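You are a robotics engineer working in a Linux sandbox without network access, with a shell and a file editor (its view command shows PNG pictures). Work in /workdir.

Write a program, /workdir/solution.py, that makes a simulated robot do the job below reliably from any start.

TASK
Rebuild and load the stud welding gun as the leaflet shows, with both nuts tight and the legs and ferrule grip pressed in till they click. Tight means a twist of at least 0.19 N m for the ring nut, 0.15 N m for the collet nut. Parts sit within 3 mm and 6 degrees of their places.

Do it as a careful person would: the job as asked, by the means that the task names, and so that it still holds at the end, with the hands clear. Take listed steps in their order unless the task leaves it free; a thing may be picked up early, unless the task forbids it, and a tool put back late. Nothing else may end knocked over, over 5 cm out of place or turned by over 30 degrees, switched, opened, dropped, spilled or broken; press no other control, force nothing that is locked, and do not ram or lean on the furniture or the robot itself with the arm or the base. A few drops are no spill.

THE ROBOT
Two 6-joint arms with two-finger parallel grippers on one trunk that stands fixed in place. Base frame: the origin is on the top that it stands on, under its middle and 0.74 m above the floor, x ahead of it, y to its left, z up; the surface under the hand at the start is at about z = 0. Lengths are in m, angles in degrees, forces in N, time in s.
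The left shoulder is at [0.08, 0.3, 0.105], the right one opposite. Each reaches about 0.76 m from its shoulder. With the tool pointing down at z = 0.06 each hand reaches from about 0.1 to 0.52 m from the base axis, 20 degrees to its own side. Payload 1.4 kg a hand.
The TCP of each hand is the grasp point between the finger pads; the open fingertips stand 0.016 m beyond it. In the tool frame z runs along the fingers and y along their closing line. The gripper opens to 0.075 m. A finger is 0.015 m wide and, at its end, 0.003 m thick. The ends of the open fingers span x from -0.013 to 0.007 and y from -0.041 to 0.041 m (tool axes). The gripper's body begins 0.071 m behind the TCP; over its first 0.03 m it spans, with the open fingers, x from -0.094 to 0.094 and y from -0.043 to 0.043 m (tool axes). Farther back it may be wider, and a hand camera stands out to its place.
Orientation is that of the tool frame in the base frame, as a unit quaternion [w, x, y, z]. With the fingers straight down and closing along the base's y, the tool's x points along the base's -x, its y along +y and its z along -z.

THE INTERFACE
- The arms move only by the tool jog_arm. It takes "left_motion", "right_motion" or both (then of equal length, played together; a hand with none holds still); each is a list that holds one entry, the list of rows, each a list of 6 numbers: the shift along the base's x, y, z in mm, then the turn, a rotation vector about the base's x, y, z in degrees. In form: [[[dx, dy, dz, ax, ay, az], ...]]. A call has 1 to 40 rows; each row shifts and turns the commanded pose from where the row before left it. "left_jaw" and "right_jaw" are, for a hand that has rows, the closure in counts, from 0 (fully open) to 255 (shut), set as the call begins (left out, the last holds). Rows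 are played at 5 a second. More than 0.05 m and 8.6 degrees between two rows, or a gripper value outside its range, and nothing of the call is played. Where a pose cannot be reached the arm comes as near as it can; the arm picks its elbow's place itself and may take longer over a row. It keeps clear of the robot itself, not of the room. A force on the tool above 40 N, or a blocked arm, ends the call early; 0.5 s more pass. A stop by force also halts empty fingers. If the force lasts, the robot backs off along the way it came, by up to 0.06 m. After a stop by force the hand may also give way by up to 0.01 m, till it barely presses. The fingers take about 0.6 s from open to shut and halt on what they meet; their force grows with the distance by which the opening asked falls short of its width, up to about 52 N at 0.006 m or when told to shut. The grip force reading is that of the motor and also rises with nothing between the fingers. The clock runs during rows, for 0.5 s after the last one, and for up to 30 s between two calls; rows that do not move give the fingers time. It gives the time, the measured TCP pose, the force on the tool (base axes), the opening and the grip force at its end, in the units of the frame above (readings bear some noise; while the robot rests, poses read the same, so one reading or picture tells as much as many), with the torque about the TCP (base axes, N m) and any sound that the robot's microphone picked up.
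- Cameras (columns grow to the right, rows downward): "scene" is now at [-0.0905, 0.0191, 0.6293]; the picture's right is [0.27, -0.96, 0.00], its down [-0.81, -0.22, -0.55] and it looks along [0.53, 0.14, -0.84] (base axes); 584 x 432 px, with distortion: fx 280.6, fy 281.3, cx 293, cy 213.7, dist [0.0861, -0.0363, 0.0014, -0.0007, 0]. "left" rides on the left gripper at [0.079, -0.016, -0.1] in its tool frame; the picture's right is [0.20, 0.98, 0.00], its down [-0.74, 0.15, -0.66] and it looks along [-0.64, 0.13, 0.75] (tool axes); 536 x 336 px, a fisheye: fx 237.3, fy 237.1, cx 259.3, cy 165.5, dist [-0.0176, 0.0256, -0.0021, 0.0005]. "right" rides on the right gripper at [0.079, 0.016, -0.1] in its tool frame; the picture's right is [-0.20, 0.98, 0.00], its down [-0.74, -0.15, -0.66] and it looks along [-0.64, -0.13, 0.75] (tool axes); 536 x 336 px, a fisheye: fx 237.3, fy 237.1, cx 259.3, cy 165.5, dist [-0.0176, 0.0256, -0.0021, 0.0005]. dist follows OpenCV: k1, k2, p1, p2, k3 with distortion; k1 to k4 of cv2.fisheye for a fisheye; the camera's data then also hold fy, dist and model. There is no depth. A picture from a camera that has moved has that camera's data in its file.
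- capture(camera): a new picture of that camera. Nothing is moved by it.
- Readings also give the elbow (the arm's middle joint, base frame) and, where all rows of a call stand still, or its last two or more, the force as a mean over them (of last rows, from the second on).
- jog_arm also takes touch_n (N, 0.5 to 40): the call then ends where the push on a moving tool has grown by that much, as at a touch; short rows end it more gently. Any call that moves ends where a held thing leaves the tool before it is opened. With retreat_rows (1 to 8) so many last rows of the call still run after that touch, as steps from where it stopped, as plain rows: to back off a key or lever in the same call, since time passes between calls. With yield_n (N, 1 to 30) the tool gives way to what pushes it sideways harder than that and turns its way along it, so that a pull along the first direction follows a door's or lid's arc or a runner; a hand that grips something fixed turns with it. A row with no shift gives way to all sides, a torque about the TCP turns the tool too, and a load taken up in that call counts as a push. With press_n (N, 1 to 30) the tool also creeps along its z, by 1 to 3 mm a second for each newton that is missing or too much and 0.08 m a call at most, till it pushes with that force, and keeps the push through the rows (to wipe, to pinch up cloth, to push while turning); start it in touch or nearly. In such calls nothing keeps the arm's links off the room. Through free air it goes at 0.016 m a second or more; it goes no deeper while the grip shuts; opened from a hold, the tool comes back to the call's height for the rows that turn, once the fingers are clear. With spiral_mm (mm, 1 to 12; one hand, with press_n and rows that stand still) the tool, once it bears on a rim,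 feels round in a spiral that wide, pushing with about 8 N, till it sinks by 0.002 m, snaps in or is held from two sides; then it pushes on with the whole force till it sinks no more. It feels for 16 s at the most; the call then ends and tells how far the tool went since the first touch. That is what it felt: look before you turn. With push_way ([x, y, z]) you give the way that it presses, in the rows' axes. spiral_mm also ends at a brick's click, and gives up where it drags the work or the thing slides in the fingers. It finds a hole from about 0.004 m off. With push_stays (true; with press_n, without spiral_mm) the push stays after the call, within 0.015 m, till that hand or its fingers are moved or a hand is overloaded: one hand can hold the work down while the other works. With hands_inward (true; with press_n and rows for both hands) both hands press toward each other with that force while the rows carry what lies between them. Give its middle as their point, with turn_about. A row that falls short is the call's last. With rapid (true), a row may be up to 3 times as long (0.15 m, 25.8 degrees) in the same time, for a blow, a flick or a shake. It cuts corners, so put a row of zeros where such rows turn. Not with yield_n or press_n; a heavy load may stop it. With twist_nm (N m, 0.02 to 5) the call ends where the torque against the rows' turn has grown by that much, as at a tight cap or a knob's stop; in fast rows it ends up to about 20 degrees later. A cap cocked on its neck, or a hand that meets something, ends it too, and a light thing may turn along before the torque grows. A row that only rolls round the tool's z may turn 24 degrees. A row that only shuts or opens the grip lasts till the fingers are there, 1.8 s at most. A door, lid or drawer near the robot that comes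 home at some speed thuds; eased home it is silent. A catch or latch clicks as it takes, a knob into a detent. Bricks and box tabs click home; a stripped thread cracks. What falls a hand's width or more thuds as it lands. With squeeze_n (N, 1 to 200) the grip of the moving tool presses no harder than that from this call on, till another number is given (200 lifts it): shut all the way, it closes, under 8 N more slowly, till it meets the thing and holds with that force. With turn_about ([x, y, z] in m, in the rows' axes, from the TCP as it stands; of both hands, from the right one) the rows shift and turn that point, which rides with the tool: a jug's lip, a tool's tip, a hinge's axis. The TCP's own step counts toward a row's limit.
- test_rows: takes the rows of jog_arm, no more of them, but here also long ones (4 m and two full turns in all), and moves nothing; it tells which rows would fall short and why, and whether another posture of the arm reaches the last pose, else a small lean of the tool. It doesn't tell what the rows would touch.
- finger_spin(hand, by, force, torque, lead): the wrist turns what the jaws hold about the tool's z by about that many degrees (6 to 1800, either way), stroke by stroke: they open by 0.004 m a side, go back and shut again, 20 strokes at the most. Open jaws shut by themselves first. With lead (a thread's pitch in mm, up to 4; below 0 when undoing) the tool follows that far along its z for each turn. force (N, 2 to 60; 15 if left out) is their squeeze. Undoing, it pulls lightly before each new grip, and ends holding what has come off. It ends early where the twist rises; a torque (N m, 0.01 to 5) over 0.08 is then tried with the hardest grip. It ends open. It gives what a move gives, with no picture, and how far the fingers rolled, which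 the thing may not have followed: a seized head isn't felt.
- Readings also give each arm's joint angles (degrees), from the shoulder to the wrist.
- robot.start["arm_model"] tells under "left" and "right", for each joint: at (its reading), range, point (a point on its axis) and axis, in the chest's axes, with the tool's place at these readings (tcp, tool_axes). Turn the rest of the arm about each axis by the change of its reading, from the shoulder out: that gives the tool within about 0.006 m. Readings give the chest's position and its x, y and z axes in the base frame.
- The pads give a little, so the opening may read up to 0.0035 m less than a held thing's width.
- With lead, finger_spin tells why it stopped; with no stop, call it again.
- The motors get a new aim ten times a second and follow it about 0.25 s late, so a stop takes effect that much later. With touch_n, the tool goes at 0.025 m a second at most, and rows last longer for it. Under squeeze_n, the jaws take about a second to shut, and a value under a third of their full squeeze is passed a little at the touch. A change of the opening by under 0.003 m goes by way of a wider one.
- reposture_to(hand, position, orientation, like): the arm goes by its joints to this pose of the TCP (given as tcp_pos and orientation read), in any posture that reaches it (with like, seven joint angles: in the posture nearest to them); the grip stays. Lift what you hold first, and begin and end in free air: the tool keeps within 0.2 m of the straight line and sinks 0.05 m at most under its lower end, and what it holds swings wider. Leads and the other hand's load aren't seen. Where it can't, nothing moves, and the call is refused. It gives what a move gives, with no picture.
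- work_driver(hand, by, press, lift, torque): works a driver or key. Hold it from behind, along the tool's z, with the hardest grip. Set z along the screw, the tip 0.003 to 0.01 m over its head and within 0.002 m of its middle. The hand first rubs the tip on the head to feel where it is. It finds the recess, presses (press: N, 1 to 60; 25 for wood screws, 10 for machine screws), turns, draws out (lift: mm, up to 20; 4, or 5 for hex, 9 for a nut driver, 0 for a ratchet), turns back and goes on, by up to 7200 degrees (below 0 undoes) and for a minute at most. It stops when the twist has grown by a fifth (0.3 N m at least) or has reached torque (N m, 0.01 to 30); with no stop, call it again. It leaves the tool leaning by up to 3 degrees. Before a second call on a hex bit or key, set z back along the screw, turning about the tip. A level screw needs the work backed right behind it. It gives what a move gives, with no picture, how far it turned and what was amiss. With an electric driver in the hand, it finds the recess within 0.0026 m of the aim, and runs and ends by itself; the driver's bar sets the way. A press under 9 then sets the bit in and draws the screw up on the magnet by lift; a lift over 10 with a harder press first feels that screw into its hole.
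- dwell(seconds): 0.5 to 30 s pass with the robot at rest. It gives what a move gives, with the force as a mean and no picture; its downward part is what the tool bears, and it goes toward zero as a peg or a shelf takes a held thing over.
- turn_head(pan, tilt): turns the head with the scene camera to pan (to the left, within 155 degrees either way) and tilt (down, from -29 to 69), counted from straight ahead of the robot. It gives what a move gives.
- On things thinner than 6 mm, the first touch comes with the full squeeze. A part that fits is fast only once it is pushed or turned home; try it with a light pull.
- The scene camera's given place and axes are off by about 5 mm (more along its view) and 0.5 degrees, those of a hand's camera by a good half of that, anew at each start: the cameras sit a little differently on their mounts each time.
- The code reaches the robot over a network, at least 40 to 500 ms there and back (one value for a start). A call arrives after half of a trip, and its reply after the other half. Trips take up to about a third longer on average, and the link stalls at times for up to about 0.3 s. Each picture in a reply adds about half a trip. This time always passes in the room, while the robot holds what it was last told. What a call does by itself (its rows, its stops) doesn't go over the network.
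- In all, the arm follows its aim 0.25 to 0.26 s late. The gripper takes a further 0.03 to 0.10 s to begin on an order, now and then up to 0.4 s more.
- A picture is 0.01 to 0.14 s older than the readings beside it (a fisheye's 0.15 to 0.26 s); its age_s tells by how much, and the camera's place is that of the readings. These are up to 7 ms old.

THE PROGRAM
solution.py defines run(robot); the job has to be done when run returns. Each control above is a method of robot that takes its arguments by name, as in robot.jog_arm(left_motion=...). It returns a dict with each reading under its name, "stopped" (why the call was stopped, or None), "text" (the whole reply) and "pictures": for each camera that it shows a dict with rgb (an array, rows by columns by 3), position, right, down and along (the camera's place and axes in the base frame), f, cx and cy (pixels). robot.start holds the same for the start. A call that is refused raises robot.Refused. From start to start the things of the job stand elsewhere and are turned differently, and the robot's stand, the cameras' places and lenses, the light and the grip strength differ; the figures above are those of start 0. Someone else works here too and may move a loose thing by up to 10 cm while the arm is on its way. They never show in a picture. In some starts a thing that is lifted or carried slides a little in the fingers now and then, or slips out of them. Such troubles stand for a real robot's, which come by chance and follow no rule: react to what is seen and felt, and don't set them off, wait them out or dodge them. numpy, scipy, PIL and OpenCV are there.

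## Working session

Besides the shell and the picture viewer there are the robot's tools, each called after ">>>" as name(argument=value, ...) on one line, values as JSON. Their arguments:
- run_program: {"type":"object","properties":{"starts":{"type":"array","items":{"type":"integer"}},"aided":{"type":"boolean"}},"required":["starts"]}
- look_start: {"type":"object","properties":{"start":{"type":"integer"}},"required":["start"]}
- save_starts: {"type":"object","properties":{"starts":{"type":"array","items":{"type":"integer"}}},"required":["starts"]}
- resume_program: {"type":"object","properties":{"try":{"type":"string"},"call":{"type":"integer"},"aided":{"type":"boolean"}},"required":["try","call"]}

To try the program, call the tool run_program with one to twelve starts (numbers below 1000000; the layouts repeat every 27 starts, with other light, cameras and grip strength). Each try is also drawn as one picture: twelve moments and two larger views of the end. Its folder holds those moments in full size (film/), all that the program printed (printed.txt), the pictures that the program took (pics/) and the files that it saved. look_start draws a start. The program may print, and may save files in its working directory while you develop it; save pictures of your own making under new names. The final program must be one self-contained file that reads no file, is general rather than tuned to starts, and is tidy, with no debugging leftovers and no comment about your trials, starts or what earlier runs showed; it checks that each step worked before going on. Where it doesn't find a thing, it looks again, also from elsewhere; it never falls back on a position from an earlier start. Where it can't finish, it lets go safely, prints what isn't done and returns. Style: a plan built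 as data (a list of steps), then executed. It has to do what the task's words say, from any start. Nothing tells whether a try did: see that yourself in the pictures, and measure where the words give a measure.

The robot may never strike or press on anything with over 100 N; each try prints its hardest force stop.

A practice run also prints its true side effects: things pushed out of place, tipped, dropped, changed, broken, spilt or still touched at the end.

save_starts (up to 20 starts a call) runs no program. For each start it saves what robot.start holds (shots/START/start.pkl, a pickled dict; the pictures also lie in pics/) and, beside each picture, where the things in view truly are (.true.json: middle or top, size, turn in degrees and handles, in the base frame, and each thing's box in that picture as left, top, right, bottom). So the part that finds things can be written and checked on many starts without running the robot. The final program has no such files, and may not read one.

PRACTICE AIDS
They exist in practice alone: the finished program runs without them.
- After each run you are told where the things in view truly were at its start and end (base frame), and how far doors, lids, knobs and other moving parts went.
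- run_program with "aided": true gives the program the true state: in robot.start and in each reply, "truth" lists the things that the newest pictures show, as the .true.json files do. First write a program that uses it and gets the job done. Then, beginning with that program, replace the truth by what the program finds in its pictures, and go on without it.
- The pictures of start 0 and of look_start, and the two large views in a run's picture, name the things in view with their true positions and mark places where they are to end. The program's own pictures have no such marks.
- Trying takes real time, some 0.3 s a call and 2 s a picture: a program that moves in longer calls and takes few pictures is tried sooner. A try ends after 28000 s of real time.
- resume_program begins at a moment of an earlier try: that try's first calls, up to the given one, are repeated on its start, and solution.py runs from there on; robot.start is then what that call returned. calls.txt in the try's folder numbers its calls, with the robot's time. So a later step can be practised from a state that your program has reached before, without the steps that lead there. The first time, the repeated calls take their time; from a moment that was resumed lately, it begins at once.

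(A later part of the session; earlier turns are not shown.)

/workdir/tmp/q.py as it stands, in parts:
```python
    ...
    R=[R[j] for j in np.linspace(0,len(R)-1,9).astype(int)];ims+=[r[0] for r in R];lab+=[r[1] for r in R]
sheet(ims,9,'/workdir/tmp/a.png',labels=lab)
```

```bash
cd /workdir && md5sum solution.py && ls src tmp | head -150 && wc -l src/*.py && cat tmp/sol_dev.py | head -120
```

```text
06060ca5ee0d7bf08e6dc56127a56e82  solution.py
src:
__pycache__
arm.py
belief.py
fitting.py
fixtures.py
geo.py
grasps.py
handling.py
head.txt
kinematics.py
plan.py
screwing.py
search.py
sight.py
space.py
things.py
travel.py
world.py

tmp:
F.pkl
R.pkl
__pycache__
a.png
alltruth.py
b.png
b1.png
b2.png
ba1.py
ba1s.pkl
built.py
c.png
cmp.py
col0.py
colours.pkl
devworld.py
drops.pkl
drops.py
dt.py
e.py
e1.py
e2.py
e3.py
e4.py
e5.py
e6.py
ed.py
ends.pkl
ends.py
ends054.png
ends2.pkl
ends2.py
ends3.py
endset.pkl
endset.py
endsheet.py
err1.py
err2.py
exp.py
f2.py
fallen.pkl
fallen.py
fing.py
firsts.pkl
firsts.py
foot.py
fr.py
fr2.py
fshow.py
fshow2.py
fx.py
gun0.py
harness.py
joint.py
joint0.pkl
joint1.pkl
joint2.py
joint3.py
joint4.py
jointsum.py
jointsum3.py
kin0.py
layouts.pkl
leads.pkl
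leaf.py
live
m0.png
m0.txt
m1.png
m1.txt
m2.png
m3.png
mont.py
moved.py
o0
o1
o1.txt
o2.txt
pairs.pkl
pairs.py
pip.py
plans.py
q.py
q1.py
q10.py
q11.py
q12.py
q13.py
q14.py
q15.py
q16.py
q17.py
q18.py
q19.py
q2.py
q20.py
q21.py
q3.py
q4.py
q5.py
q6.py
q7.py
q8.py
q9.py
reach.py
sag.py
sagdata.pkl
selfc.py
selfc2.py
selfcol.pkl
show.py
snaps.py
sol_dev.py
sol_dev_keep.py
sol_drop.py
sol_inj.py
sol_inj_now.py
solution_038.py
solution_044.py
solution_before.py
solution_final1.py
sp.py
sp2.py
src_v1
src_v2
src_v3
src_v4
src_v5
src_v6
   190 src/arm.py
   159 src/belief.py
   232 src/fitting.py
   122 src/fixtures.py
   504 src/geo.py
   177 src/grasps.py
   190 src/handling.py
    93 src/kinematics.py
    74 src/plan.py
   129 src/screwing.py
   306 src/search.py
   167 src/sight.py
   139 src/space.py
   116 src/things.py
    85 src/travel.py
   144 src/world.py
  2827 total
import sys
sys.path[:0]=['/workdir/tmp']
from harness import *
import plan,search,travel as tv,builtins
_carry=plan.carry_out;W={}
def say(text):
    e=sys.exc_info()[1]
    if e is None: return print('\n'+text)
    w=W['w'];n=STATE['tag'];dump(w,'trouble%d'%STATE['calls'])
    fr=traceback.extract_tb(e.__traceback__)
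    p=w.parts.get(n)
    print('\n  !! c%d i%d'%(STATE['calls'],len(LOG)-1),str(e).replace('the '+n+' ',''),'@',fr[-2].name,*([apply(p.pose,p.middle).round().astype(int),'t%d'%lean(p.pose),'true',brief(n)] if p else []),end='')
    if not isinstance(e,Trouble): print(traceback.format_exc()[-500:])
plan.print=say
def carry(w,step):
    W['w']=w;n=getattr(step,'name','survey');tag(n);print(' |%s t%d'%(n.split()[-1],STATE['t']),end='')
    try: return _carry(w,step)
    finally:
        if n=='survey': print(' c%d'%STATE['calls'],*[p.name+' MISSING' for p in w.parts.values() if not p.found],end='')
plan.carry_out=carry
@guarded
def run(robot): plan.run(Spy(robot))
```

View /workdir/runs/055_start412/film.png

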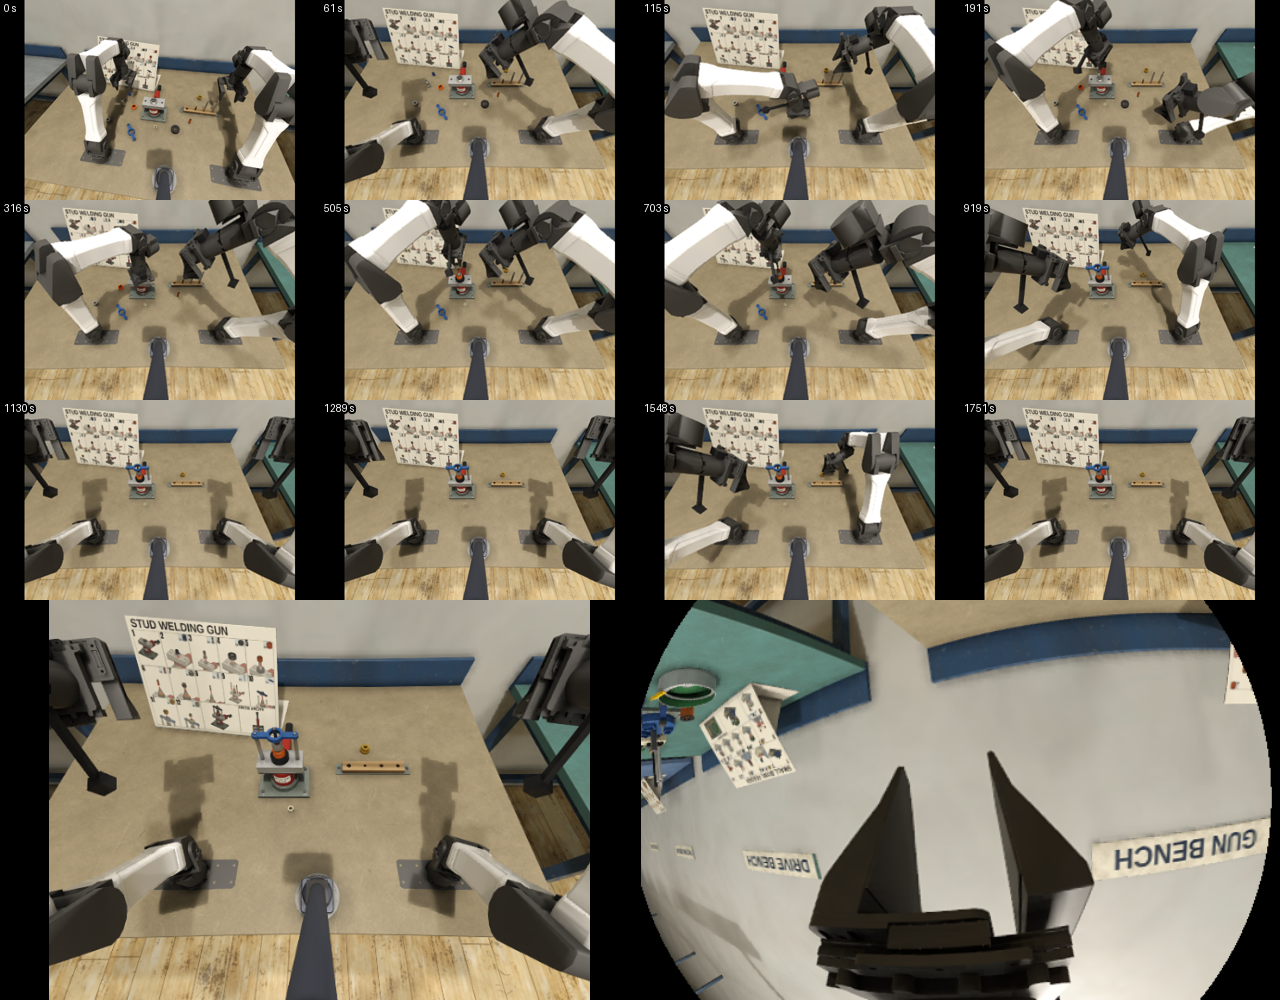

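View /workdir/runs/056_start420/film.png

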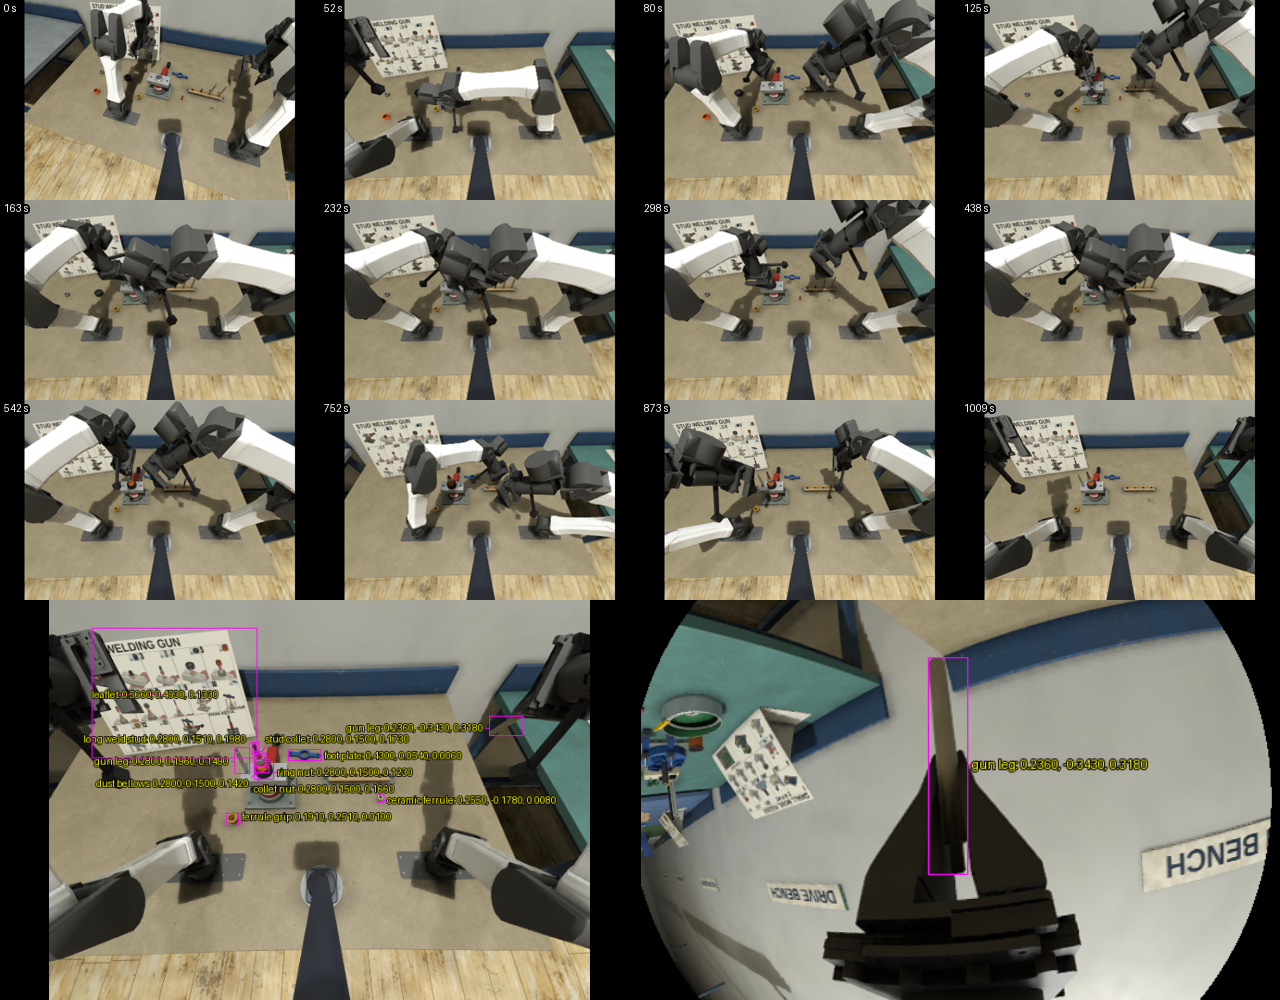

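```bash
cd /workdir && cat src/handling.py | sed -n 1,135p; cat src/grasps.py
```

```text
from search import *

# ---------------------------------------------------------------- taking and leaving parts

SLID = np.array([2.5, 0.05, 2.5, 0.1, 6, 3])


def headroom(part, tool):
    """How far the fingertips have to rise from a grasp to be over the part."""
    top = apply(part.pose, np.concatenate([solid.corners for solid in part.shape]))[:, 2].max()
    return top - apply(tool, (1.5, 0, 15.6))[2] + 5


def contact(part):
    """In the frame of a held part: the middle of the pads, with z up the part and y across the pads."""
    tool = inv(part.local)
    across = unit(tool[:3, 1] * [1, 1, 0])
    height = np.clip(apply(tool, (1.5, 0, 10))[2], 0, part.kind.height)
    return pose(height * UP, np.column_stack([np.cross(across, UP), across, UP]))


def centre_in_fingers(part):
    """Takes in that flat pads hold a round part midway between them, with its axis along their faces."""
    at, axis = apply(part.local, contact(part)[:3, 3]), part.local[:3, 2]
    centred = shifted(turned(part.local, np.cross(axis, axis * [1, 0, 1]) / RAD, at), [0, -at[1], 0])
    part.tie(part.parent, centred, [1e3, 0.15, 1e3, 0.3, 1e3, 1e3], contact(part))


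def spans(arm, part):
    return -4 < arm.width - part.kind.width < 2.5


def check_width(arm, part):
    if not spans(arm, part):
        raise Trouble(f"the {part.name} is not between the fingers")


def close_on(arm, part):
    arm.grip(part.kind.squeeze)
    if part.loose and not spans(arm, part):
        part.lose()
    check_width(arm, part)
    part.ride(arm.wrist)
    arm.load, part.seat = part, None
    part.loosen([0.4, 3, 0.4, 2 + 3 * abs(part.local[1, 2]) / RAD, 1.0, 1.5], contact(part))
    centre_in_fingers(part)


def likeliest_slide(views, part, covariance, levered):
    """The change of a held part's pose that best suits all views."""
    change = np.eye(4)
    for share in 1, 1 / 9:
        poses = [inv(view.camera.pose) @ part.pose @ change for view in views]
        outlines = [Outline(view.picture, part.shape, T, view.in_front(None, 0, part), part.tint)
                    for view, T in zip(views, poses)]
        sights = [sight for sight in zip(outlines, poses) if len(sight[0]) >= 12]
        if sights:
            change = change @ twist(best_twist(sights, share * covariance, levered))
    return change


def reassess(views, part):
    """Takes in that a held part has slid far, where views bear this out; the first is that of its own hand."""
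    far = spread([6, 0.3, max(4, part.kind.height / 10), 0.3, 8, 3], contact(part))

    def worth(change):
        fits = [view.find(part, 0, change) for view in views]
        merit = sum(weight * fit.levered_merit(far) for weight, fit in zip((2, 1), fits) if fit)
        return merit - 0.012 * max(change[2, 3], 0)

    change = max((likeliest_slide(views, part, far, levered) for levered in (False, True)), key=worth)
    if worth(change) > worth(np.eye(4)) + 0.14:
        part.reframe(change)
        part.loosen(SLID / 2.5, contact(part))
        for view in reversed(views):
            view.measure(part, play=False)


def check_hold(view, part):
    """Measures a held part from its own hand, allowing for its having slid in the fingers."""
    belief = view.world.belief
    reassess([view], part)
    fit = view.find(part, spread(SLID, contact(part)))
    if fit is None or fit.trust < 0.3:
        raise Trouble(f"the {part.name} is not seen in the fingers")
    expected = fit.weights @ belief.doubt(view.camera, part) @ fit.weights.T + np.eye(6)
    if fit.values @ np.linalg.solve(expected, fit.values) > 20:
        part.loosen(SLID, contact(part))
    belief.fuse(view.camera, part, fit.weights, fit.values)


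def lift(world, arm, way):
    """Lifts the held part some way, more flatly where the gun overhangs it."""
    points = apply(arm.load.pose, edge_points(arm.load.shape, 1000 * UP, 3)[0])
    ways = [way * (1, 1, share) * min(1, 40 / norm(way)) for share in (1, 0.5, 0.15)]
    way = max(ways, key=lambda way: world.gun.distance(points + way / 2).min().clip(None, 2) * way[:2].any())
    arm.glide(shifted(arm.pose, way), 5)


def take(world, part, move):
    """Grips the part where it is and lifts it, unless it is in the gun and to stay there."""
    arm, grasp = move.arm, inv(part.pose) @ move.tool
    planned = {other: other.pose for other in world.parts.values() if other.loose}
    way, support = present_place(part).way_out(move.tool), part.parent
    clear = min(headroom(part, move.tool) / way[2], 0.9)

    def over(share):
        return shifted(part.pose @ grasp, share * way)

    def sight():
        view = world.look(arm.side)
        if not view.measure(part, 0.25):
            part.lose()
        return view

    def must_be_there():
        if not part.found:
            raise Trouble(f"the {part.name} is not where it was")

    def retreat():
        if arm.load is None:
            arm.open_to(move.width)
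            arm.glide(over(1), 6, free=False)

    travel(world, arm, over(1), move.width)
    if support is None:
        part.unsettle(4, 4)
        arm.wrist.loosen(arm.wrist.DRIFT * (1.5 + min(world.setbacks, 3)))
    take_stock(sight())
    must_be_there()
    for other in world.parts.values():
        if other.loose and (other is part or norm(other.position - part.position) < 130):
            if other not in planned or other.strayed(planned[other]):
                raise Trouble(f"the {other.name} has moved")
    with undone_by(retreat):
from world import *

# ---------------------------------------------------------------- choosing how to hold a part


def holding(tip, yaw, pitch):
    """The tool's pose in the frame of a part whose foot lies tip below the fingertips."""
    R = pointing(yaw, pitch)
    on_axis = R @ (1 + 2.5 * np.clip(pitch / 22, -1, 1), 0, 15.6 - max(pitch - 30, 0) * 0.12)
    lowest = min((R @ (x, 0, 15.6))[2] for x in (-4.5, 7.5))
    return pose((-on_axis[0], -on_axis[1], tip - lowest), R)


def shallow(tool, kind):
    """Draws a grasp back till the fingertips clear the table that the part lies on."""
    deepest = apply(tool, [(-4.5, 0, 15.6), (7.5, 0, 15.6)])[:, 0].max()
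    return shifted(tool, (min(kind.width / 2 - 0.7 - deepest, 0), 0, 0))


def grasps_of(part):
    """The poses of the tool in a part's frame that may hold it, and what each costs."""
    kind = part.kind
    yaws = {0: [0], 90: np.arange(0, 90, 15), 180: np.arange(-30, 31, 10)}[kind.period]
    found = [(holding(tip, yaw, pitch), 4 * i + (yaw / 25) ** 2 * (kind.period == 180))
             for i, tip in enumerate(kind.tips) for yaw in yaws for pitch in range(-15, 61, 5)]
    if lean(part.pose) > 45:
        found = [(part.flip @ tool, cost) for tool, cost in found if not part.lying]
        found += [(shallow(holding(tip + more, 0, pitch) @ roll, kind), more + abs(80 - pitch) / kind.width)
                  for tip in kind.tips for more in (0, 3) for pitch in range(45, 136, 9)
                  for roll in (np.eye(4), pose((3, 0, 0), rot_z(180)))]
    return tuple(np.array(column) for column in zip(*found))


def spins(kind, T, step):
    """The poses that are the same as T for a part of this kind."""
    return np.array([T @ pose(R=rot_z(a)) for a in np.arange(0, 360, kind.period or step)])


def posture_costs(space, tools, rise=0, draw=0, spare=2.5):
    """What it costs to have the hand on the way to each tool pose, from rise above and draw behind it."""
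    side, shares = space.arm.side, np.linspace(0, 1, 5 if rise else 1)
    ways = tools.reshape(-1, 1, 4, 4).repeat(len(shares), 1)
    across, along = ways[:, 0, :3, 1], ways[:, 0, :3, 2]
    ways[..., :3, 3] += shares[:, None] * (rise * UP - draw * along)[:, None]
    q = space.arm.wrist.joints_for(ways)
    ahead = np.cross(across, UP)
    pitch = np.arctan2((along * ahead).sum(1), -along[:, 2]) / RAD
    outward = unit((ways[:, 0, :3, 3] - SHOULDER[side]) * [1, 1, 0])
    yaw = np.arccos((unit(ahead) * outward).sum(1).clip(-1, 1)) / RAD
    stretch = np.nan_to_num(-q[..., 2].min(1) - 35).clip(0)
    off_axis = np.linalg.norm((ways @ inv(TOOL))[..., :2, 3] - SHOULDER[side][:2], axis=2).min(1)
    room = np.minimum(joint_room(side, q).min(1), (off_axis - 45) / 5)
    costs = (((pitch - 10) / 20) ** 2 + (yaw / 45) ** 2 + (across[:, 2] / 0.15) ** 2 + (stretch / 8) ** 2
             + ((9 - room).clip(0) / 2.2) ** 2)
    costs[(room < max(spare, 0.7)) | (stretch > 34 - 2 * spare) | (costs > 65 - 8 * spare)] = np.inf
    reached = np.flatnonzero(np.isfinite(costs))
    for start in range(0, len(reached), 60):
        i = reached[start:start + 60]
        gaps = space.gaps(q[i].reshape(-1, 6)).reshape(len(i), len(shares), -1)
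        fine, rest = (gaps[..., 0] - 3 * shares).min(1), gaps[..., 1:-1].min((1, 2))
        clear = (fine > 0.6 * spare - 1) & (rest > 3 * spare - 2.5) & (gaps[..., -1].min(1) > 0.4 * spare - 1)
        narrowness = 40 / (fine + 2).clip(1) + 8 * (2.5 - fine).clip(0) + 140 / (rest + 5).clip(1)
        costs[i] += np.where(clear, narrowness, np.inf)
    return costs.reshape(tools.shape[:-2])


def screened(world, arm, tools, target):
    """For each pose of the tool whether a fixture stands between its camera and the target."""
    eyes = tools[..., :3, :3] @ world.cameras[arm.side].local[:3, 3] + tools[..., :3, 3]
    screens = [(body.shape, shifted(body.pose, -target)) for body in world.fixtures if body.found]
    return hidden(eyes.reshape(-1, 3) - target, screens).reshape(eyes.shape[:-1])


@dataclass
class Place:
    """A pose of a part in a frame (None is the table); the hand comes from rise above and draw behind."""
    frame: Body
    local: np.ndarray
    rise: float = 8
    draw: float = 42

    @property
    def pose(self):
        return self.local if self.frame is None else self.frame.pose @ self.local

    def way_out(self, tool):
        return self.rise * UP - self.draw * tool[:3, 2]


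def present_place(part):
    """Where a part is; from the rack or the gun it has to be drawn straight up."""
    if part.parent is None:
        return Place(None, part.pose)
    return Place(None, part.pose, max(part.kind.height - part.kind.tips[0] + 25, 45), 0)


def hold_costs(world, part, arm, place, grasps, opening, spare=2.5, rolls=(0,)):
    """For each grasp the cost of holding the part at the place, and the best of its equal poses there.

    The fingers may tip the part by rolls. Poses cost more that have been tried in vain or give no view of it."""
    space = Space(world, arm, part.kind.width + opening, ignore=[part], alone=True)
    poses = spins(part.kind, place.pose, 10 if len(rolls) == 1 else 5)
    held = (part.kind.tips[-1] + part.kind.height) / 2 * UP
    poses = np.concatenate([poses @ turned(np.eye(4), (roll, 0, 0), held) for roll in rolls])
    tools = poses[:, None] @ grasps
    costs = posture_costs(space, tools, place.rise, place.draw, spare)
    if place.frame is None:
        costs += 25 * screened(world, arm, tools, apply(place.pose, part.middle))
    for tried in [tool for user, tool in world.tried if user is arm]:
        costs += 12 * np.exp(-(((tools - tried) / [0.5, 0.5, 0.5, 35]) ** 2).sum((-1, -2)))
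    return costs.min(0), poses[costs.argmin(0)]


def free_spots(world, part):
    """A few places on the table, clear of all other things, to stand the part; a fallen one may lie or be inverted."""
    grid = np.array([(x, y, 0.0) for x in range(140 + 90 * part.fallen, 441, 30) for y in range(-300, 301, 30)])
    gaps = np.min([body.distance(grid + 5 * UP) for body in world.bodies if body.found and body is not part], 0)
    worth = np.minimum(gaps - part.radius, 80) - np.linalg.norm(grid - (240, 0, 0), axis=1) / 8
    worth[gaps < part.radius + 25] = -np.inf
    spots = []
    while len(spots) < 4 and np.isfinite(worth.max()):
        spots.append(grid[worth.argmax()])
        worth[np.linalg.norm(grid - spots[-1], axis=1) < 110] = -np.inf
    yaws = range(0, 180, 45) if part.kind.period == 180 else [0]
    standing = [pose(spot, rot_z(yaw)) for spot in spots for yaw in yaws if part.name not in IN_RACK]
    inverted = [T @ part.flip for T in standing if lean(part.pose) > 135]
    laid = [pose(spot + part.high[0] * UP, rot_z(yaw) @ rot_y(90)) @ pose(-part.middle)
            for spot in spots[:3] for yaw in range(0, 360, 45) if part.fallen and part.kind.period != 180]
    return [Place(None, T) for T in standing + laid + inverted]


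@dataclass
class Move:
    """One carry of a part: the arm, how wide it opens, the tool's pose at both ends, and the place reached."""
    cost: float
    arm: Arm
    width: float
    tool: np.ndarray
    end: np.ndarray
    place: Place


def next_move(world, part, seat):
    """The first move of the best route to the seat: straight there, or by way of a free spot.

    An inverted part that cannot be tipped over where it is goes to a free spot as it is."""
    grasps, base = grasps_of(part)

    def options(place, *terms):
        return {arm: hold_costs(world, part, arm, place, grasps, *terms) for arm in world.arms.values()}

    def carry(here, there, place):
        moves = []
        for arm, (costs, poses) in here.items():
            total = costs + there[arm][0] + base
            i = int(total.argmin())
            moves.append(Move(total[i], arm, part.kind.width + opening, poses[i] @ grasps[i],
                              there[arm][1][i] @ grasps[i], place))
        return min(moves, key=lambda move: move.cost)

    routes, stops = [], []
    for spare, opening, roll, surcharge in (2.5, 12, 0, 0), (1, 8, 5, 16), (0, 6, 10, 22):
        rolls = range(-roll, roll + 1, 5) if part.loose else (0,)
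        start, end = options(present_place(part), opening, spare, rolls), options(seat, 7, max(spare, 1.5))
        moves = [carry(start, end, seat)]
        if moves[0].cost > 36 and not stops:
            stops = [(stop, options(stop, 12, 2.5)) for stop in free_spots(world, part)]
        for stop, midway in stops:
            moves.append(carry(start, midway, stop))
            moves[-1].cost += 150 if lean(stop.pose) > 135 else carry(midway, end, seat).cost + 14
        routes += [(move.cost + surcharge, move) for move in moves]
        cost, best = min(routes, key=lambda route: route[0])
        if cost < 55:
            break
    if not np.isfinite(cost):
        raise Trouble(f"no arm can bring the {part.name} to its place")
    return best
```

```bash
cd /workdir && cat src/arm.py; cat tmp/harness.py
```

```text
from things import *

# ---------------------------------------------------------------- moving the arms


class Trouble(Exception):
    """A step did not work out; it may be tried again."""


@contextmanager
def undone_by(undo):
    """Gets the hand out of the way before a trouble is passed on."""
    try:
        yield
    except Trouble:
        with suppress(Trouble):
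            undo()
        raise


def read_pose(reply, side):
    w, x, y, z = reply[side + "_orientation"]
    return pose(np.array(reply[side + "_tcp_pos"]) * 1000, Rotation.from_quat([x, y, z, w]).as_matrix())


def read_joints(reply, side):
    """The joint angles, sharpened with the more finely read position of the TCP."""
    a, sign = reply[side + "_joint angles"], 1 if side == "right" else -1
    q = np.array([sign * a[0], a[1], a[3] - 90, a[4] - 90, sign * (90 - a[5]), -sign * a[6]])
    J = joint_rates(side, q)[:3]
    miss = read_pose(reply, side)[:3, 3] - forward(side, q)[:3, 3]
    return q + J.T @ np.linalg.solve(J @ J.T + 2 * np.eye(3), miss)


class Arm:
    """One arm with soft, sticky joints: its aim has to lead it by the joints' friction."""

    STIFFNESS = np.array([80.0, 80, 80, 10, 10, 10]) * 1000 * RAD ** 2
    FRICTION_PER_SAG = np.array([0, 1.4, 0, 0, 0, 0])
    FULL_WIDTH = 75.0
    BLOCKED = 1.9

    def __init__(self, rig, side, wrist):
        self.rig, self.side, self.wrist = rig, side, wrist
        self.command = read_pose(rig.reply, side)
        self.friction = np.array([0.3, 0.2, 0.52, 0.4, 0.33, 0.4])
        self.bias = np.zeros(6)
        self.load = None
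        self.read(rig.reply)

    def read(self, reply):
        self.joints = read_joints(reply, self.side)
        self.width = reply[self.side + "_width"] * 1000
        self.wrist.move(self.joints)

    @property
    def pose(self):
        return self.wrist.pose

    @property
    def aim(self):
        return inverse(self.side, self.command)

    @property
    def strain(self):
        """How far each joint is pushed back from its aim."""
        return self.aim - self.joints - self.bias

    def give(self, force, torque=(0, 0, 0), point=None):
        """The lead of the joints that makes the hand exert this force (N) and torque (N m)."""
        point = None if point is None else point - self.wrist.offsets[6:]
        rates = joint_rates(self.side, self.joints + self.wrist.offsets[:6], point)
        return rates.T @ np.concatenate([force, np.multiply(torque, 1000 * RAD)]) / self.STIFFNESS

    def play(self, aims, width=None, rest=1, **options):
        """Sends the joint aims as rows; tells whether all were played."""
        goals = [self.command]
        for aim in aims:
            goals += straight(goals[-1], forward(self.side, aim.clip(*LIMITS[self.side] + [[0.7], [-0.7]])), 45, 8)
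        goals = goals[1:] + goals[-1:] * rest
        if width is not None:
            options[self.side + "_jaw"] = round(255 * float(np.clip(1 - width / self.FULL_WIDTH, 0, 1)))
        while goals:
            batch, goals = goals[:40], goals[40:]
            rows = [[*map(float, b[:3, 3] - a[:3, 3]), *map(float, rotvec(b[:3, :3] @ a[:3, :3].T))]
                    for a, b in zip([self.command] + batch, batch)]
            reply = self.rig.call("jog_arm", **{self.side + "_motion": [rows]}, **options)
            self.command = batch[-1]
            if reply["stopped"] or any("out of reach" in key for key in reply):
                self.command = read_pose(reply, self.side)
                if "now the measured one" not in (reply["stopped"] or ""):
                    self.restart()
                return False
        return True

    def restart(self):
        """Aims the arm at where it is, whatever the robot has made of the rows so far."""
        reply, side = self.rig.reply, self.side
        with suppress(Trouble):
            self.rig.call("reposture_to", hand=side, position=reply[side + "_tcp_pos"],
                          orientation=reply[side + "_orientation"], like=reply[side + "_joint angles"])
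            self.command, self.bias = read_pose(reply, side), np.zeros(6)

    def follow(self, path, push=0, free=True, **options):
        """Goes through joint angles, leading each joint the way that it is about to turn.

        A free move is to touch nothing; it fails where the joints end far from their goal."""
        start, path = self.joints, np.array(path)
        steps = np.diff(np.vstack([start, path]), axis=0)
        ways = np.sign(steps) * np.minimum(np.abs(steps) * len(path) / 0.12, 1) ** 2
        friction = self.friction + self.FRICTION_PER_SAG * np.abs(sag(self.side, path))
        done = self.play(path + ways * friction + self.bias + push, **options)
        if done and free and np.abs(path[-1] - self.joints).max() > self.BLOCKED:
            self.restart()
            return False
        if done and free:
            miss = (path[-1] - self.joints).clip(-0.6, 0.6) * (np.abs(ways[-1]) == 1)
            self.bias += 0.4 * miss
            self.friction = (self.friction + 0.15 * miss * ways[-1]).clip(0.05, 1.2)
        return done

    def must_follow(self, path, **options):
        """Follows a path; a free move that ends just short of its goal gets a second try."""
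        done = self.follow(path, **options)
        if not done and options.get("free", True) and np.abs(path[-1] - self.joints).max() < 6:
            done = not self.rig.reply["stopped"] and self.follow(between(self.joints, path[-1], 1.5))
        if not done:
            raise Trouble(f"the {self.side} arm was stopped")

    def joints_along(self, poses):
        path = self.wrist.joints_for(np.array(poses))
        if joint_room(self.side, path).min() < 0:
            raise Trouble(f"the {self.side} arm cannot reach that far")
        return path

    def glide(self, goal, mm=10.0, degrees=4.0, **options):
        """Goes straight to a true pose of the tool, so far per row."""
        self.must_follow(self.joints_along(straight(self.pose, goal, mm, degrees)), **options)

    def settle(self, goal, tolerance, point=(0, 0, 0), tries=2):
        """Brings a point of the tool to where the goal has it, and tells the way that it still has to go.

        The wrist makes the finest steps; the tolerance grows with each try."""
        for slack in tolerance * (1 + 0.3 * np.arange(tries)):
            miss = apply(goal, point) - apply(self.pose, point)
            askew = norm(rotvec(inv(self.pose) @ goal))
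            if norm(miss * [1, 1, 0.5]) < slack and askew < 0.6 + slack:
                break
            step = self.joints_along([goal])[0] - self.joints
            level = joint_rates(self.side, self.joints, apply(forward(self.side, self.joints), point))[:2]
            still = np.abs(step) < [0.25, 0.15, 0.15, 0, 0, 0.4]
            wrist = level[:, 3:5]
            step[3:5] += wrist.T @ np.linalg.solve(wrist @ wrist.T + 0.5 * np.eye(2), level @ (step * still))
            self.must_follow(between(self.joints, self.joints + step * ~still, 1.5))
        return apply(goal, point) - apply(self.pose, point)

    def relax(self, **options):
        """Takes all strain off the joints, where they are."""
        return self.play([self.joints + self.bias], **options)

    def open_to(self, width):
        self.play([], width=width, rest=2, squeeze_n=200)

    def grip(self, force):
        self.play([], width=0, rest=3, squeeze_n=force)


class Rig:
    """The robot: passes calls on, and keeps the arms' readings and whether a catch was last heard to take."""

    def __init__(self, robot, belief):
        self.robot, self.reply, self.clicked = robot, robot.start, False
        self.arms = {side: Arm(self, side, Wrist(belief, side)) for side in SIDES}

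    def call(self, control, **arguments):
        try:
            self.reply = getattr(self.robot, control)(**arguments)
        except self.robot.Refused as refusal:
            raise Trouble(f"{control} was refused: {refusal}") from refusal
        for arm in self.arms.values():
            arm.read(self.reply)
        return self.listen(self.reply)

    def listen(self, reply):
        for sound in re.findall("snap|pop", str([value for key, value in reply.items() if "heard" in key])):
            self.clicked = sound == "snap"
        return reply

    def picture(self, camera):
        return Picture(self.listen(self.robot.capture(camera=camera))["pictures"][camera])
import sys,pickle,traceback,time,os
sys.path[:0]=['/workdir','/workdir/src','/workdir/tmp']
from devworld import *
import sight
np.set_printoptions(precision=2,suppress=True,linewidth=170)
LOG=[];STATE=dict(calls=0,tag='',truth=None,t=0)
class Spy:
    def __init__(s,robot): s._r=robot;s.Refused=robot.Refused;s.start=robot.start;STATE['truth']=robot.start.get('truth')
    def __getattr__(s,k):
        def f(**kw):
            STATE['calls']+=1;r=getattr(s._r,k)(**kw)
            if r.get('truth'): STATE['truth']=r['truth']
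            STATE['t']=r.get('time_s',STATE['t'])
            extra={k:v for k,v in r.items() if not any(x in k for x in ('tcp_pos','orientation','_force','mean force','torque','_width','joint angles','elbow','chest','head pan','time_s','text','pictures','truth','stopped','joints allow','stops so far','taken','pictures taken'))}
            st=(r.get('stopped') or '').replace('; the commanded pose is now the measured one','').replace(' (the readings are from after the stop)','')
            if (extra and list(extra.values()) not in (['snap'],['thud'])) or (st and 'torque grew' not in st): print(' [!',STATE['calls'],st,*[str(v)[-75:-20] or v for v in extra.values()],end=']')
            return r
        return f
def hook(View):
    _init=View.__init__;_fit=View.fit;_find=View.find
    def init(s,world,name,picture):
        _init(s,world,name,picture)
        s.rec=dict(jpg=cv2.imencode('.png',picture.rgb,[cv2.IMWRITE_PNG_COMPRESSION,1])[1],data=(picture.given,picture.f,picture.c,picture.k,picture.fisheye),cam=name,tag=STATE['tag'],call=STATE['calls'],fits=[],t=STATE['t'],truth=STATE['truth'],
            joints={k:a.joints for k,a in world.arms.items()},width={k:a.width for k,a in world.arms.items()},view=s);LOG.append(s.rec)
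        if len(LOG)>1: freeze(LOG[-2])
        if len(LOG)>8: LOG[-4].pop('view',None)
    def fit(s,shape,predicted,doubt,covers,tint=None):
        f=_fit(s,shape,predicted,doubt,covers,tint)
        if f is not None: s.rec['fits'].append((getattr(s,'who','fingers'),f.trust,f.outline.project(f.pose)[0].astype(np.float32),untwist(inv(predicted)@f.pose),f.pose))
        s.who='fingers';freeze(s.rec,True);return f
    def find(s,body,*a,**k): s.who=body.name;return _find(s,body,*a,**k)
    View.__init__,View.fit,View.find=init,fit,find
def freeze(rec,keep=False):
    v=rec.get('view')
    if v is None: return
    if keep or 'camT' not in rec:
        rec['camT']=v.camera.pose;rec['mount']=v.camera.local;rec['poses']={b.name:b.pose for b in v.world.bodies if b.found};rec['wrists']={k:a.pose for k,a in v.world.arms.items()}
        rec['parents']={b.name:getattr(b.parent,'side',getattr(b.parent,'name',None)) for b in v.world.bodies if b.found}
hook(sight.View)
MOVES=[]
_follow=Arm.follow
def follow(s,path,push=0,free=True,**o):
    q0,a0,path=s.joints,s.aim,np.array(path);b,f=s.bias.copy(),s.friction.copy();r=_follow(s,path,push,free,**o)
    MOVES.append(dict(side=s.side,q0=q0,a0=a0,path=path,q1=s.joints,a1=s.aim,push=push,free=free,done=r,bias=b,friction=f,tag=STATE['tag'],call=STATE['calls'],width=s.width));return r
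Arm.follow=follow
def layout(robot):
    T=truths(robot.start['truth']);L=pickle.load(open('/workdir/tmp/layouts.pkl','rb'))
    return min(L.values(),key=lambda l:sum(norm(l[k][:2,3]-T[k][:2,3]) for k in T if k in l and 'leg' not in k))
def seeded(robot):
    w=World(Spy(robot));seed(w,layout(robot))
    for v in w.first_views.values():
        for b in (w.gun,w.rack): v.measure(b)
    return w
def truths(things):
    T={}
    for t in things:
        n=t['name']
        if n in T: n+='2'
        T[n]=pose([t['centre'][0]*1000,t['centre'][1]*1000,t['foot_top_z'][0]*1000],rot_z(t['yaw']))
    return T
def told(name):
    return [(t['centre'],t['foot_top_z'],t['tilt'],t['yaw']) for t in STATE['truth'] or [] if t['name'] in name]
def checkpoint(w,name,extra=None):
    r=w.rig.robot;w.rig.robot=None;fv=w.first_views;w.first_views=None;rep=w.rig.reply;w.rig.reply={k:v for k,v in rep.items() if k!='pictures'}
    pickle.dump((w,STATE['calls'],extra),open(f'cp_{name}.pkl','wb'));w.rig.robot=r;w.first_views=fv;print('== checkpoint',name,'call',STATE['calls'],'t',STATE['t'])
def restore(robot,path):
    w,STATE['calls'],extra=pickle.load(open(path,'rb'));w.rig.robot=Spy(robot);return w,extra
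def guarded(f):
    def run(robot):
        t=time.time()
        try: f(robot)
        except Exception: print(traceback.format_exc()[-1200:])
        for r in LOG: freeze(r);r.pop('view',None)
        pickle.dump(MOVES,open('moves.pkl','wb'));pickle.dump(LOG,open('log.pkl','wb'));print('real %.0f s cpu %.0f s'%(time.time()-t,time.process_time()))
    return run
def tag(t): STATE['tag']=t
import fitting,screwing,handling
def trace(cls,name,fmt):
    f=getattr(cls,name)
    def g(s,*a,**k):
        r=f(s,*a,**k);print(fmt(s,r,*a),end='');return r
    setattr(cls,name,g)
trace(Insertion,'go_straight',lambda s,r:' %g:%.0f'%(s.gate.height,s.height) if s.height>s.gate.height-1 else '')
trace(Insertion,'go_slanted',lambda s,r,*a:'/%.0f'%s.height)
trace(Insertion,'go_down',lambda s,r:' d=%.1f%s'%(s.height,'c' if s.world.rig.clicked else ''))
trace(Strokes,'wrench',lambda s,r:' %d%s %.2f'%(s.turned,'' if r else ' no',s.world.rig.reply[s.arm.side+'_ft_torque'][2]))
_seen=fitting.seen_seated
def seen(world,part,seat,*a):
    r=_seen(world,part,seat,*a);d=untwist(inv(seat)@part.local)
    if not r or norm(d[:2])>1.8 or abs(d[2])>1.6: print(' seat',d.round(1)[:5] if part.found else None,end='')
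    return r
fitting.seen_seated=screwing.seen_seated=seen
_hold=handling.check_hold
def hold(view,part):
    T=part.local;_hold(view,part);d=untwist(inv(contact(part))@inv(T)@part.local@contact(part))
    if norm(d[:3])>4 or norm(d[3:5])>8: print(' SLID',d.round().astype(int),end='')
handling.check_hold=fitting.check_hold=hold
def brief(name):
    return ' '.join('(%d,%d z%d-%d t%d y%d)'%(c[0]*1000,c[1]*1000,z[0]*1000,z[1]*1000,t,y) for c,z,t,y in told([name.replace('first ','').replace('second ','')]))

def dump(w,name):
    r,fv,rep=w.rig.robot,w.first_views,w.rig.reply;w.rig.robot=w.first_views=None;w.rig.reply={k:v for k,v in rep.items() if k!='pictures'}
    pickle.dump(w,open(name+'.pkl','wb'));w.rig.robot,w.first_views,w.rig.reply=r,fv,rep
```

```bash
cd /workdir && awk '$2>860 && $2<1135' runs/055_start412/calls.txt | tr '\n' ';' | sed 's/ s / /g; s/jog_arm/j/g; s/capture/C/g'; echo; echo; awk '$2>720' runs/056_start420/calls.txt | tr '\n' ';' | sed 's/ s / /g; s/jog_arm/j/g; s/capture/C/g'; echo; ls runs/055_start412/pics | grep png | tail -95 | tr '\n' ' '; echo; ls runs/056_start420/pics | grep png | tail -40 | tr '\n' ' '
```

```text
430 864.9 j;431 865.1 C;432 867.7 C;433 871.6 j;434 871.8 C;435 874.2 C;436 877.4 j;437 879.1 j;438 881.5 j;439 883.2 j;440 884.3 j;441 885.5 j;442 887.4 j;443 887.5 C;444 888.5 C;445 891.9 j;446 893.2 j;447 897.0 j;448 897.2 C;449 900.5 j;450 900.7 C;451 902.6 j;452 903.9 j;453 904.0 C;454 906.2 j;455 907.2 j;456 908.9 j;457 911.3 j;458 911.5 C;459 916.1 j;460 917.2 j;461 918.2 j;462 918.5 C;463 924.0 j;464 925.5 j;465 925.6 C;466 932.9 j;467 937.4 j;468 938.3 reposture_to;469 939.5 j;470 939.7 C;471 947.0 j;472 947.2 C;473 982.3 j;474 986.5 j;475 986.7 C;476 992.5 j;477 992.7 C;478 994.7 j;479 994.9 C;480 996.8 j;481 998.6 j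;482 999.9 j;483 1002.5 j;484 1003.6 j;485 1004.6 j;486 1007.7 j;487 1012.1 j;488 1012.6 C;489 1017.7 j;490 1019.0 j;491 1019.1 C;492 1031.2 j;493 1031.4 C;494 1036.8 j;495 1036.9 C;496 1071.0 j;497 1077.8 j;498 1077.9 C;499 1084.7 j;500 1084.8 C;501 1087.2 j;502 1087.3 C;503 1089.3 j;504 1091.1 j;505 1092.4 j;506 1094.8 j;507 1095.9 j;508 1096.9 j;509 1099.5 j;510 1099.6 C;511 1105.2 j;512 1105.3 C;513 1111.4 j;514 1114.5 j;515 1115.8 j;516 1115.9 C;517 1122.6 j;518 1122.7 C;519 1129.7 j;

312 720.9 j;313 723.1 j;314 723.6 C;315 725.0 C;316 729.1 j;317 735.7 j;318 736.0 C;319 738.7 j;320 739.0 C;321 741.2 j;322 742.5 j;323 744.5 j;324 744.9 C;325 746.9 j;326 748.7 j;327 751.4 j;328 751.7 C;329 756.5 j;330 759.5 j;331 760.0 C;332 761.3 C;333 764.0 j;334 764.4 C;335 765.4 C;336 767.6 j;337 768.9 j;338 771.0 j;339 773.2 j;340 774.5 j;341 775.9 j;342 778.0 j;343 778.3 C;344 779.2 C;345 784.5 j;346 788.4 j;347 789.9 j;348 790.2 C;349 792.9 j;350 793.3 C;351 799.0 j;352 799.4 C;353 801.3 j;354 803.4 j;355 806.1 j;356 806.5 C;357 813.1 j;358 815.8 j;359 816.1 C;360 817.5 C;361 820.3 j;362 820.6 C;363 822.3 C;364 824.7 j;365 825.9 j;366 828.0 j;367 829.5 j;368 829.8 C;369 832.7 j;370 833.0 C;371 834.6 C;372 837.0 j;373 838.3 j;374 839.9 j;375 842.4 j;376 844.3 j;377 846.5 j;378 847.8 j;379 849.1 j;380 850.5 j;381 854.6 j;382 854.9 C;383 856.3 C;384 861.0 j;385 862.6 j;386 866.3 j;387 866.7 C;388 871.1 j;389 872.3 j;390 872.8 C;391 877.5 j;392 879.1 j;393 879.5 C;394 890.5 j;395 890.8 C;396 894.4 j;397 894.8 C;398 896.9 j;399 900.2 j;400 900.6 C;401 903.2 j;402 905.9 j;403 906.2 C;404 908.6 j;405 909.9 j;406 913.1 j;407 917.8 j;408 918.9 reposture_to;409 920.3 j;410 921.6 j;411 922.9 j;412 927.2 j;413 927.6 C;414 934.4 j;415 934.8 C;416 941.2 j;417 942.7 j;418 944.0 j;419 945.2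 j;420 946.7 j;421 948.2 j;422 949.4 j;423 950.7 j;424 952.2 j;425 953.6 j;426 954.9 j;427 956.1 j;428 960.5 j;429 960.9 C;430 967.0 j;431 967.4 C;432 972.6 j;433 974.0 j;434 975.3 j;435 976.6 j;436 978.0 j;437 979.5 j;438 980.8 j;439 982.1 j;440 983.5 j;441 985.0 j;442 986.3 j;443 987.5 j;444 992.1 j;445 992.4 C;446 998.6 j;447 999.0 C;448 1004.4 j;449 1005.9 j;450 1007.4 j;451 1008.9 j;
407_left.png 416_left.png 419_left.png 420_right.png 422_left.png 423_right.png 431_left.png 432_right.png 437_right.png 439_right.png 441_right.png 445_right.png 447_right.png 448_left.png 450_right.png 451_left.png 462_left.png 463_right.png 467_left.png 469_left.png 472_left.png 477_left.png 479_left.png 480_right.png 482_left.png 483_right.png 492_left.png 493_right.png 497_right.png 499_right.png 502_right.png 507_right.png 511_scene.png 514_right.png 519_left.png 521_left.png 525_right.png 527_right.png 529_right.png 538_scene.png 541_right.png 543_left.png 545_right.png 549_right.png 551_right.png 553_right.png 561_left.png 563_left.png 567_right.png 569_right.png 574_left.png 576_left.png 579_left.png 589_scene.png 591_right.png 594_left.png 596_right.png 599_left.png 602_left.png 604_left.png 614_scene.png 616_right.png 619_left.png 621_right.png 624_right.png 626_right.png 629_right.png 639_left.png 641_left.png 645_right.png 647_right.png 652_right.png 654_right.png 657_right.png 667_scene.png 670_right.png 672_left.png 674_right.png 677_right.png 679_right.png 682_right.png 694_scene.png 697_right.png 699_left.png 701_right.png 704_left.png 706_left.png 708_left.png 721_left.png 723_left.png 726_right.png 728_right.png 732_right.png 734_right.png 738_right.png 
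342_left.png 349_left.png 358_left.png 359_right.png 362_left.png 364_left.png 368_left.png 373_left.png 376_left.png 377_right.png 379_left.png 380_right.png 388_left.png 389_right.png 393_left.png 396_left.png 398_left.png 402_left.png 405_left.png 406_right.png 408_left.png 409_right.png 414_left.png 416_left.png 417_right.png 429_left.png 430_right.png 434_right.png 437_scene.png 440_right.png 442_right.png 444_right.png 447_right.png 450_right.png 461_left.png 463_left.png 477_left.png 479_left.png 494_left.png 496_left.png 
```

```bash
cd /workdir && cat > tmp/mini.py <<'EOF'
# mini.py run n1 n2 ... : contact sheet of saved pictures
import sys,glob,cv2,numpy as np
d='runs/'+sys.argv[1]+'/pics/';t=[]
for n in sys.argv[2:]:
    f=glob.glob(d+n+'_*.png')[0];im=cv2.resize(cv2.imread(f),(536,336));cv2.putText(im,f.split('/')[-1],(4,18),0,.6,(0,0,255),2);t.append(im)
while len(t)%3: t.append(t[0]*0)
cv2.imwrite('tmp/a.png',np.vstack([np.hstack(t[i:i+3]) for i in range(0,len(t),3)]))
EOF
python3 tmp/mini.py 055_start412 497 499 502 507 525 527 529 551 553 && cp tmp/a.png tmp/b.png && python3 tmp/mini.py 056_start420 429 430 434 437 440 442 444 447 450
```

```text
(no output)
```

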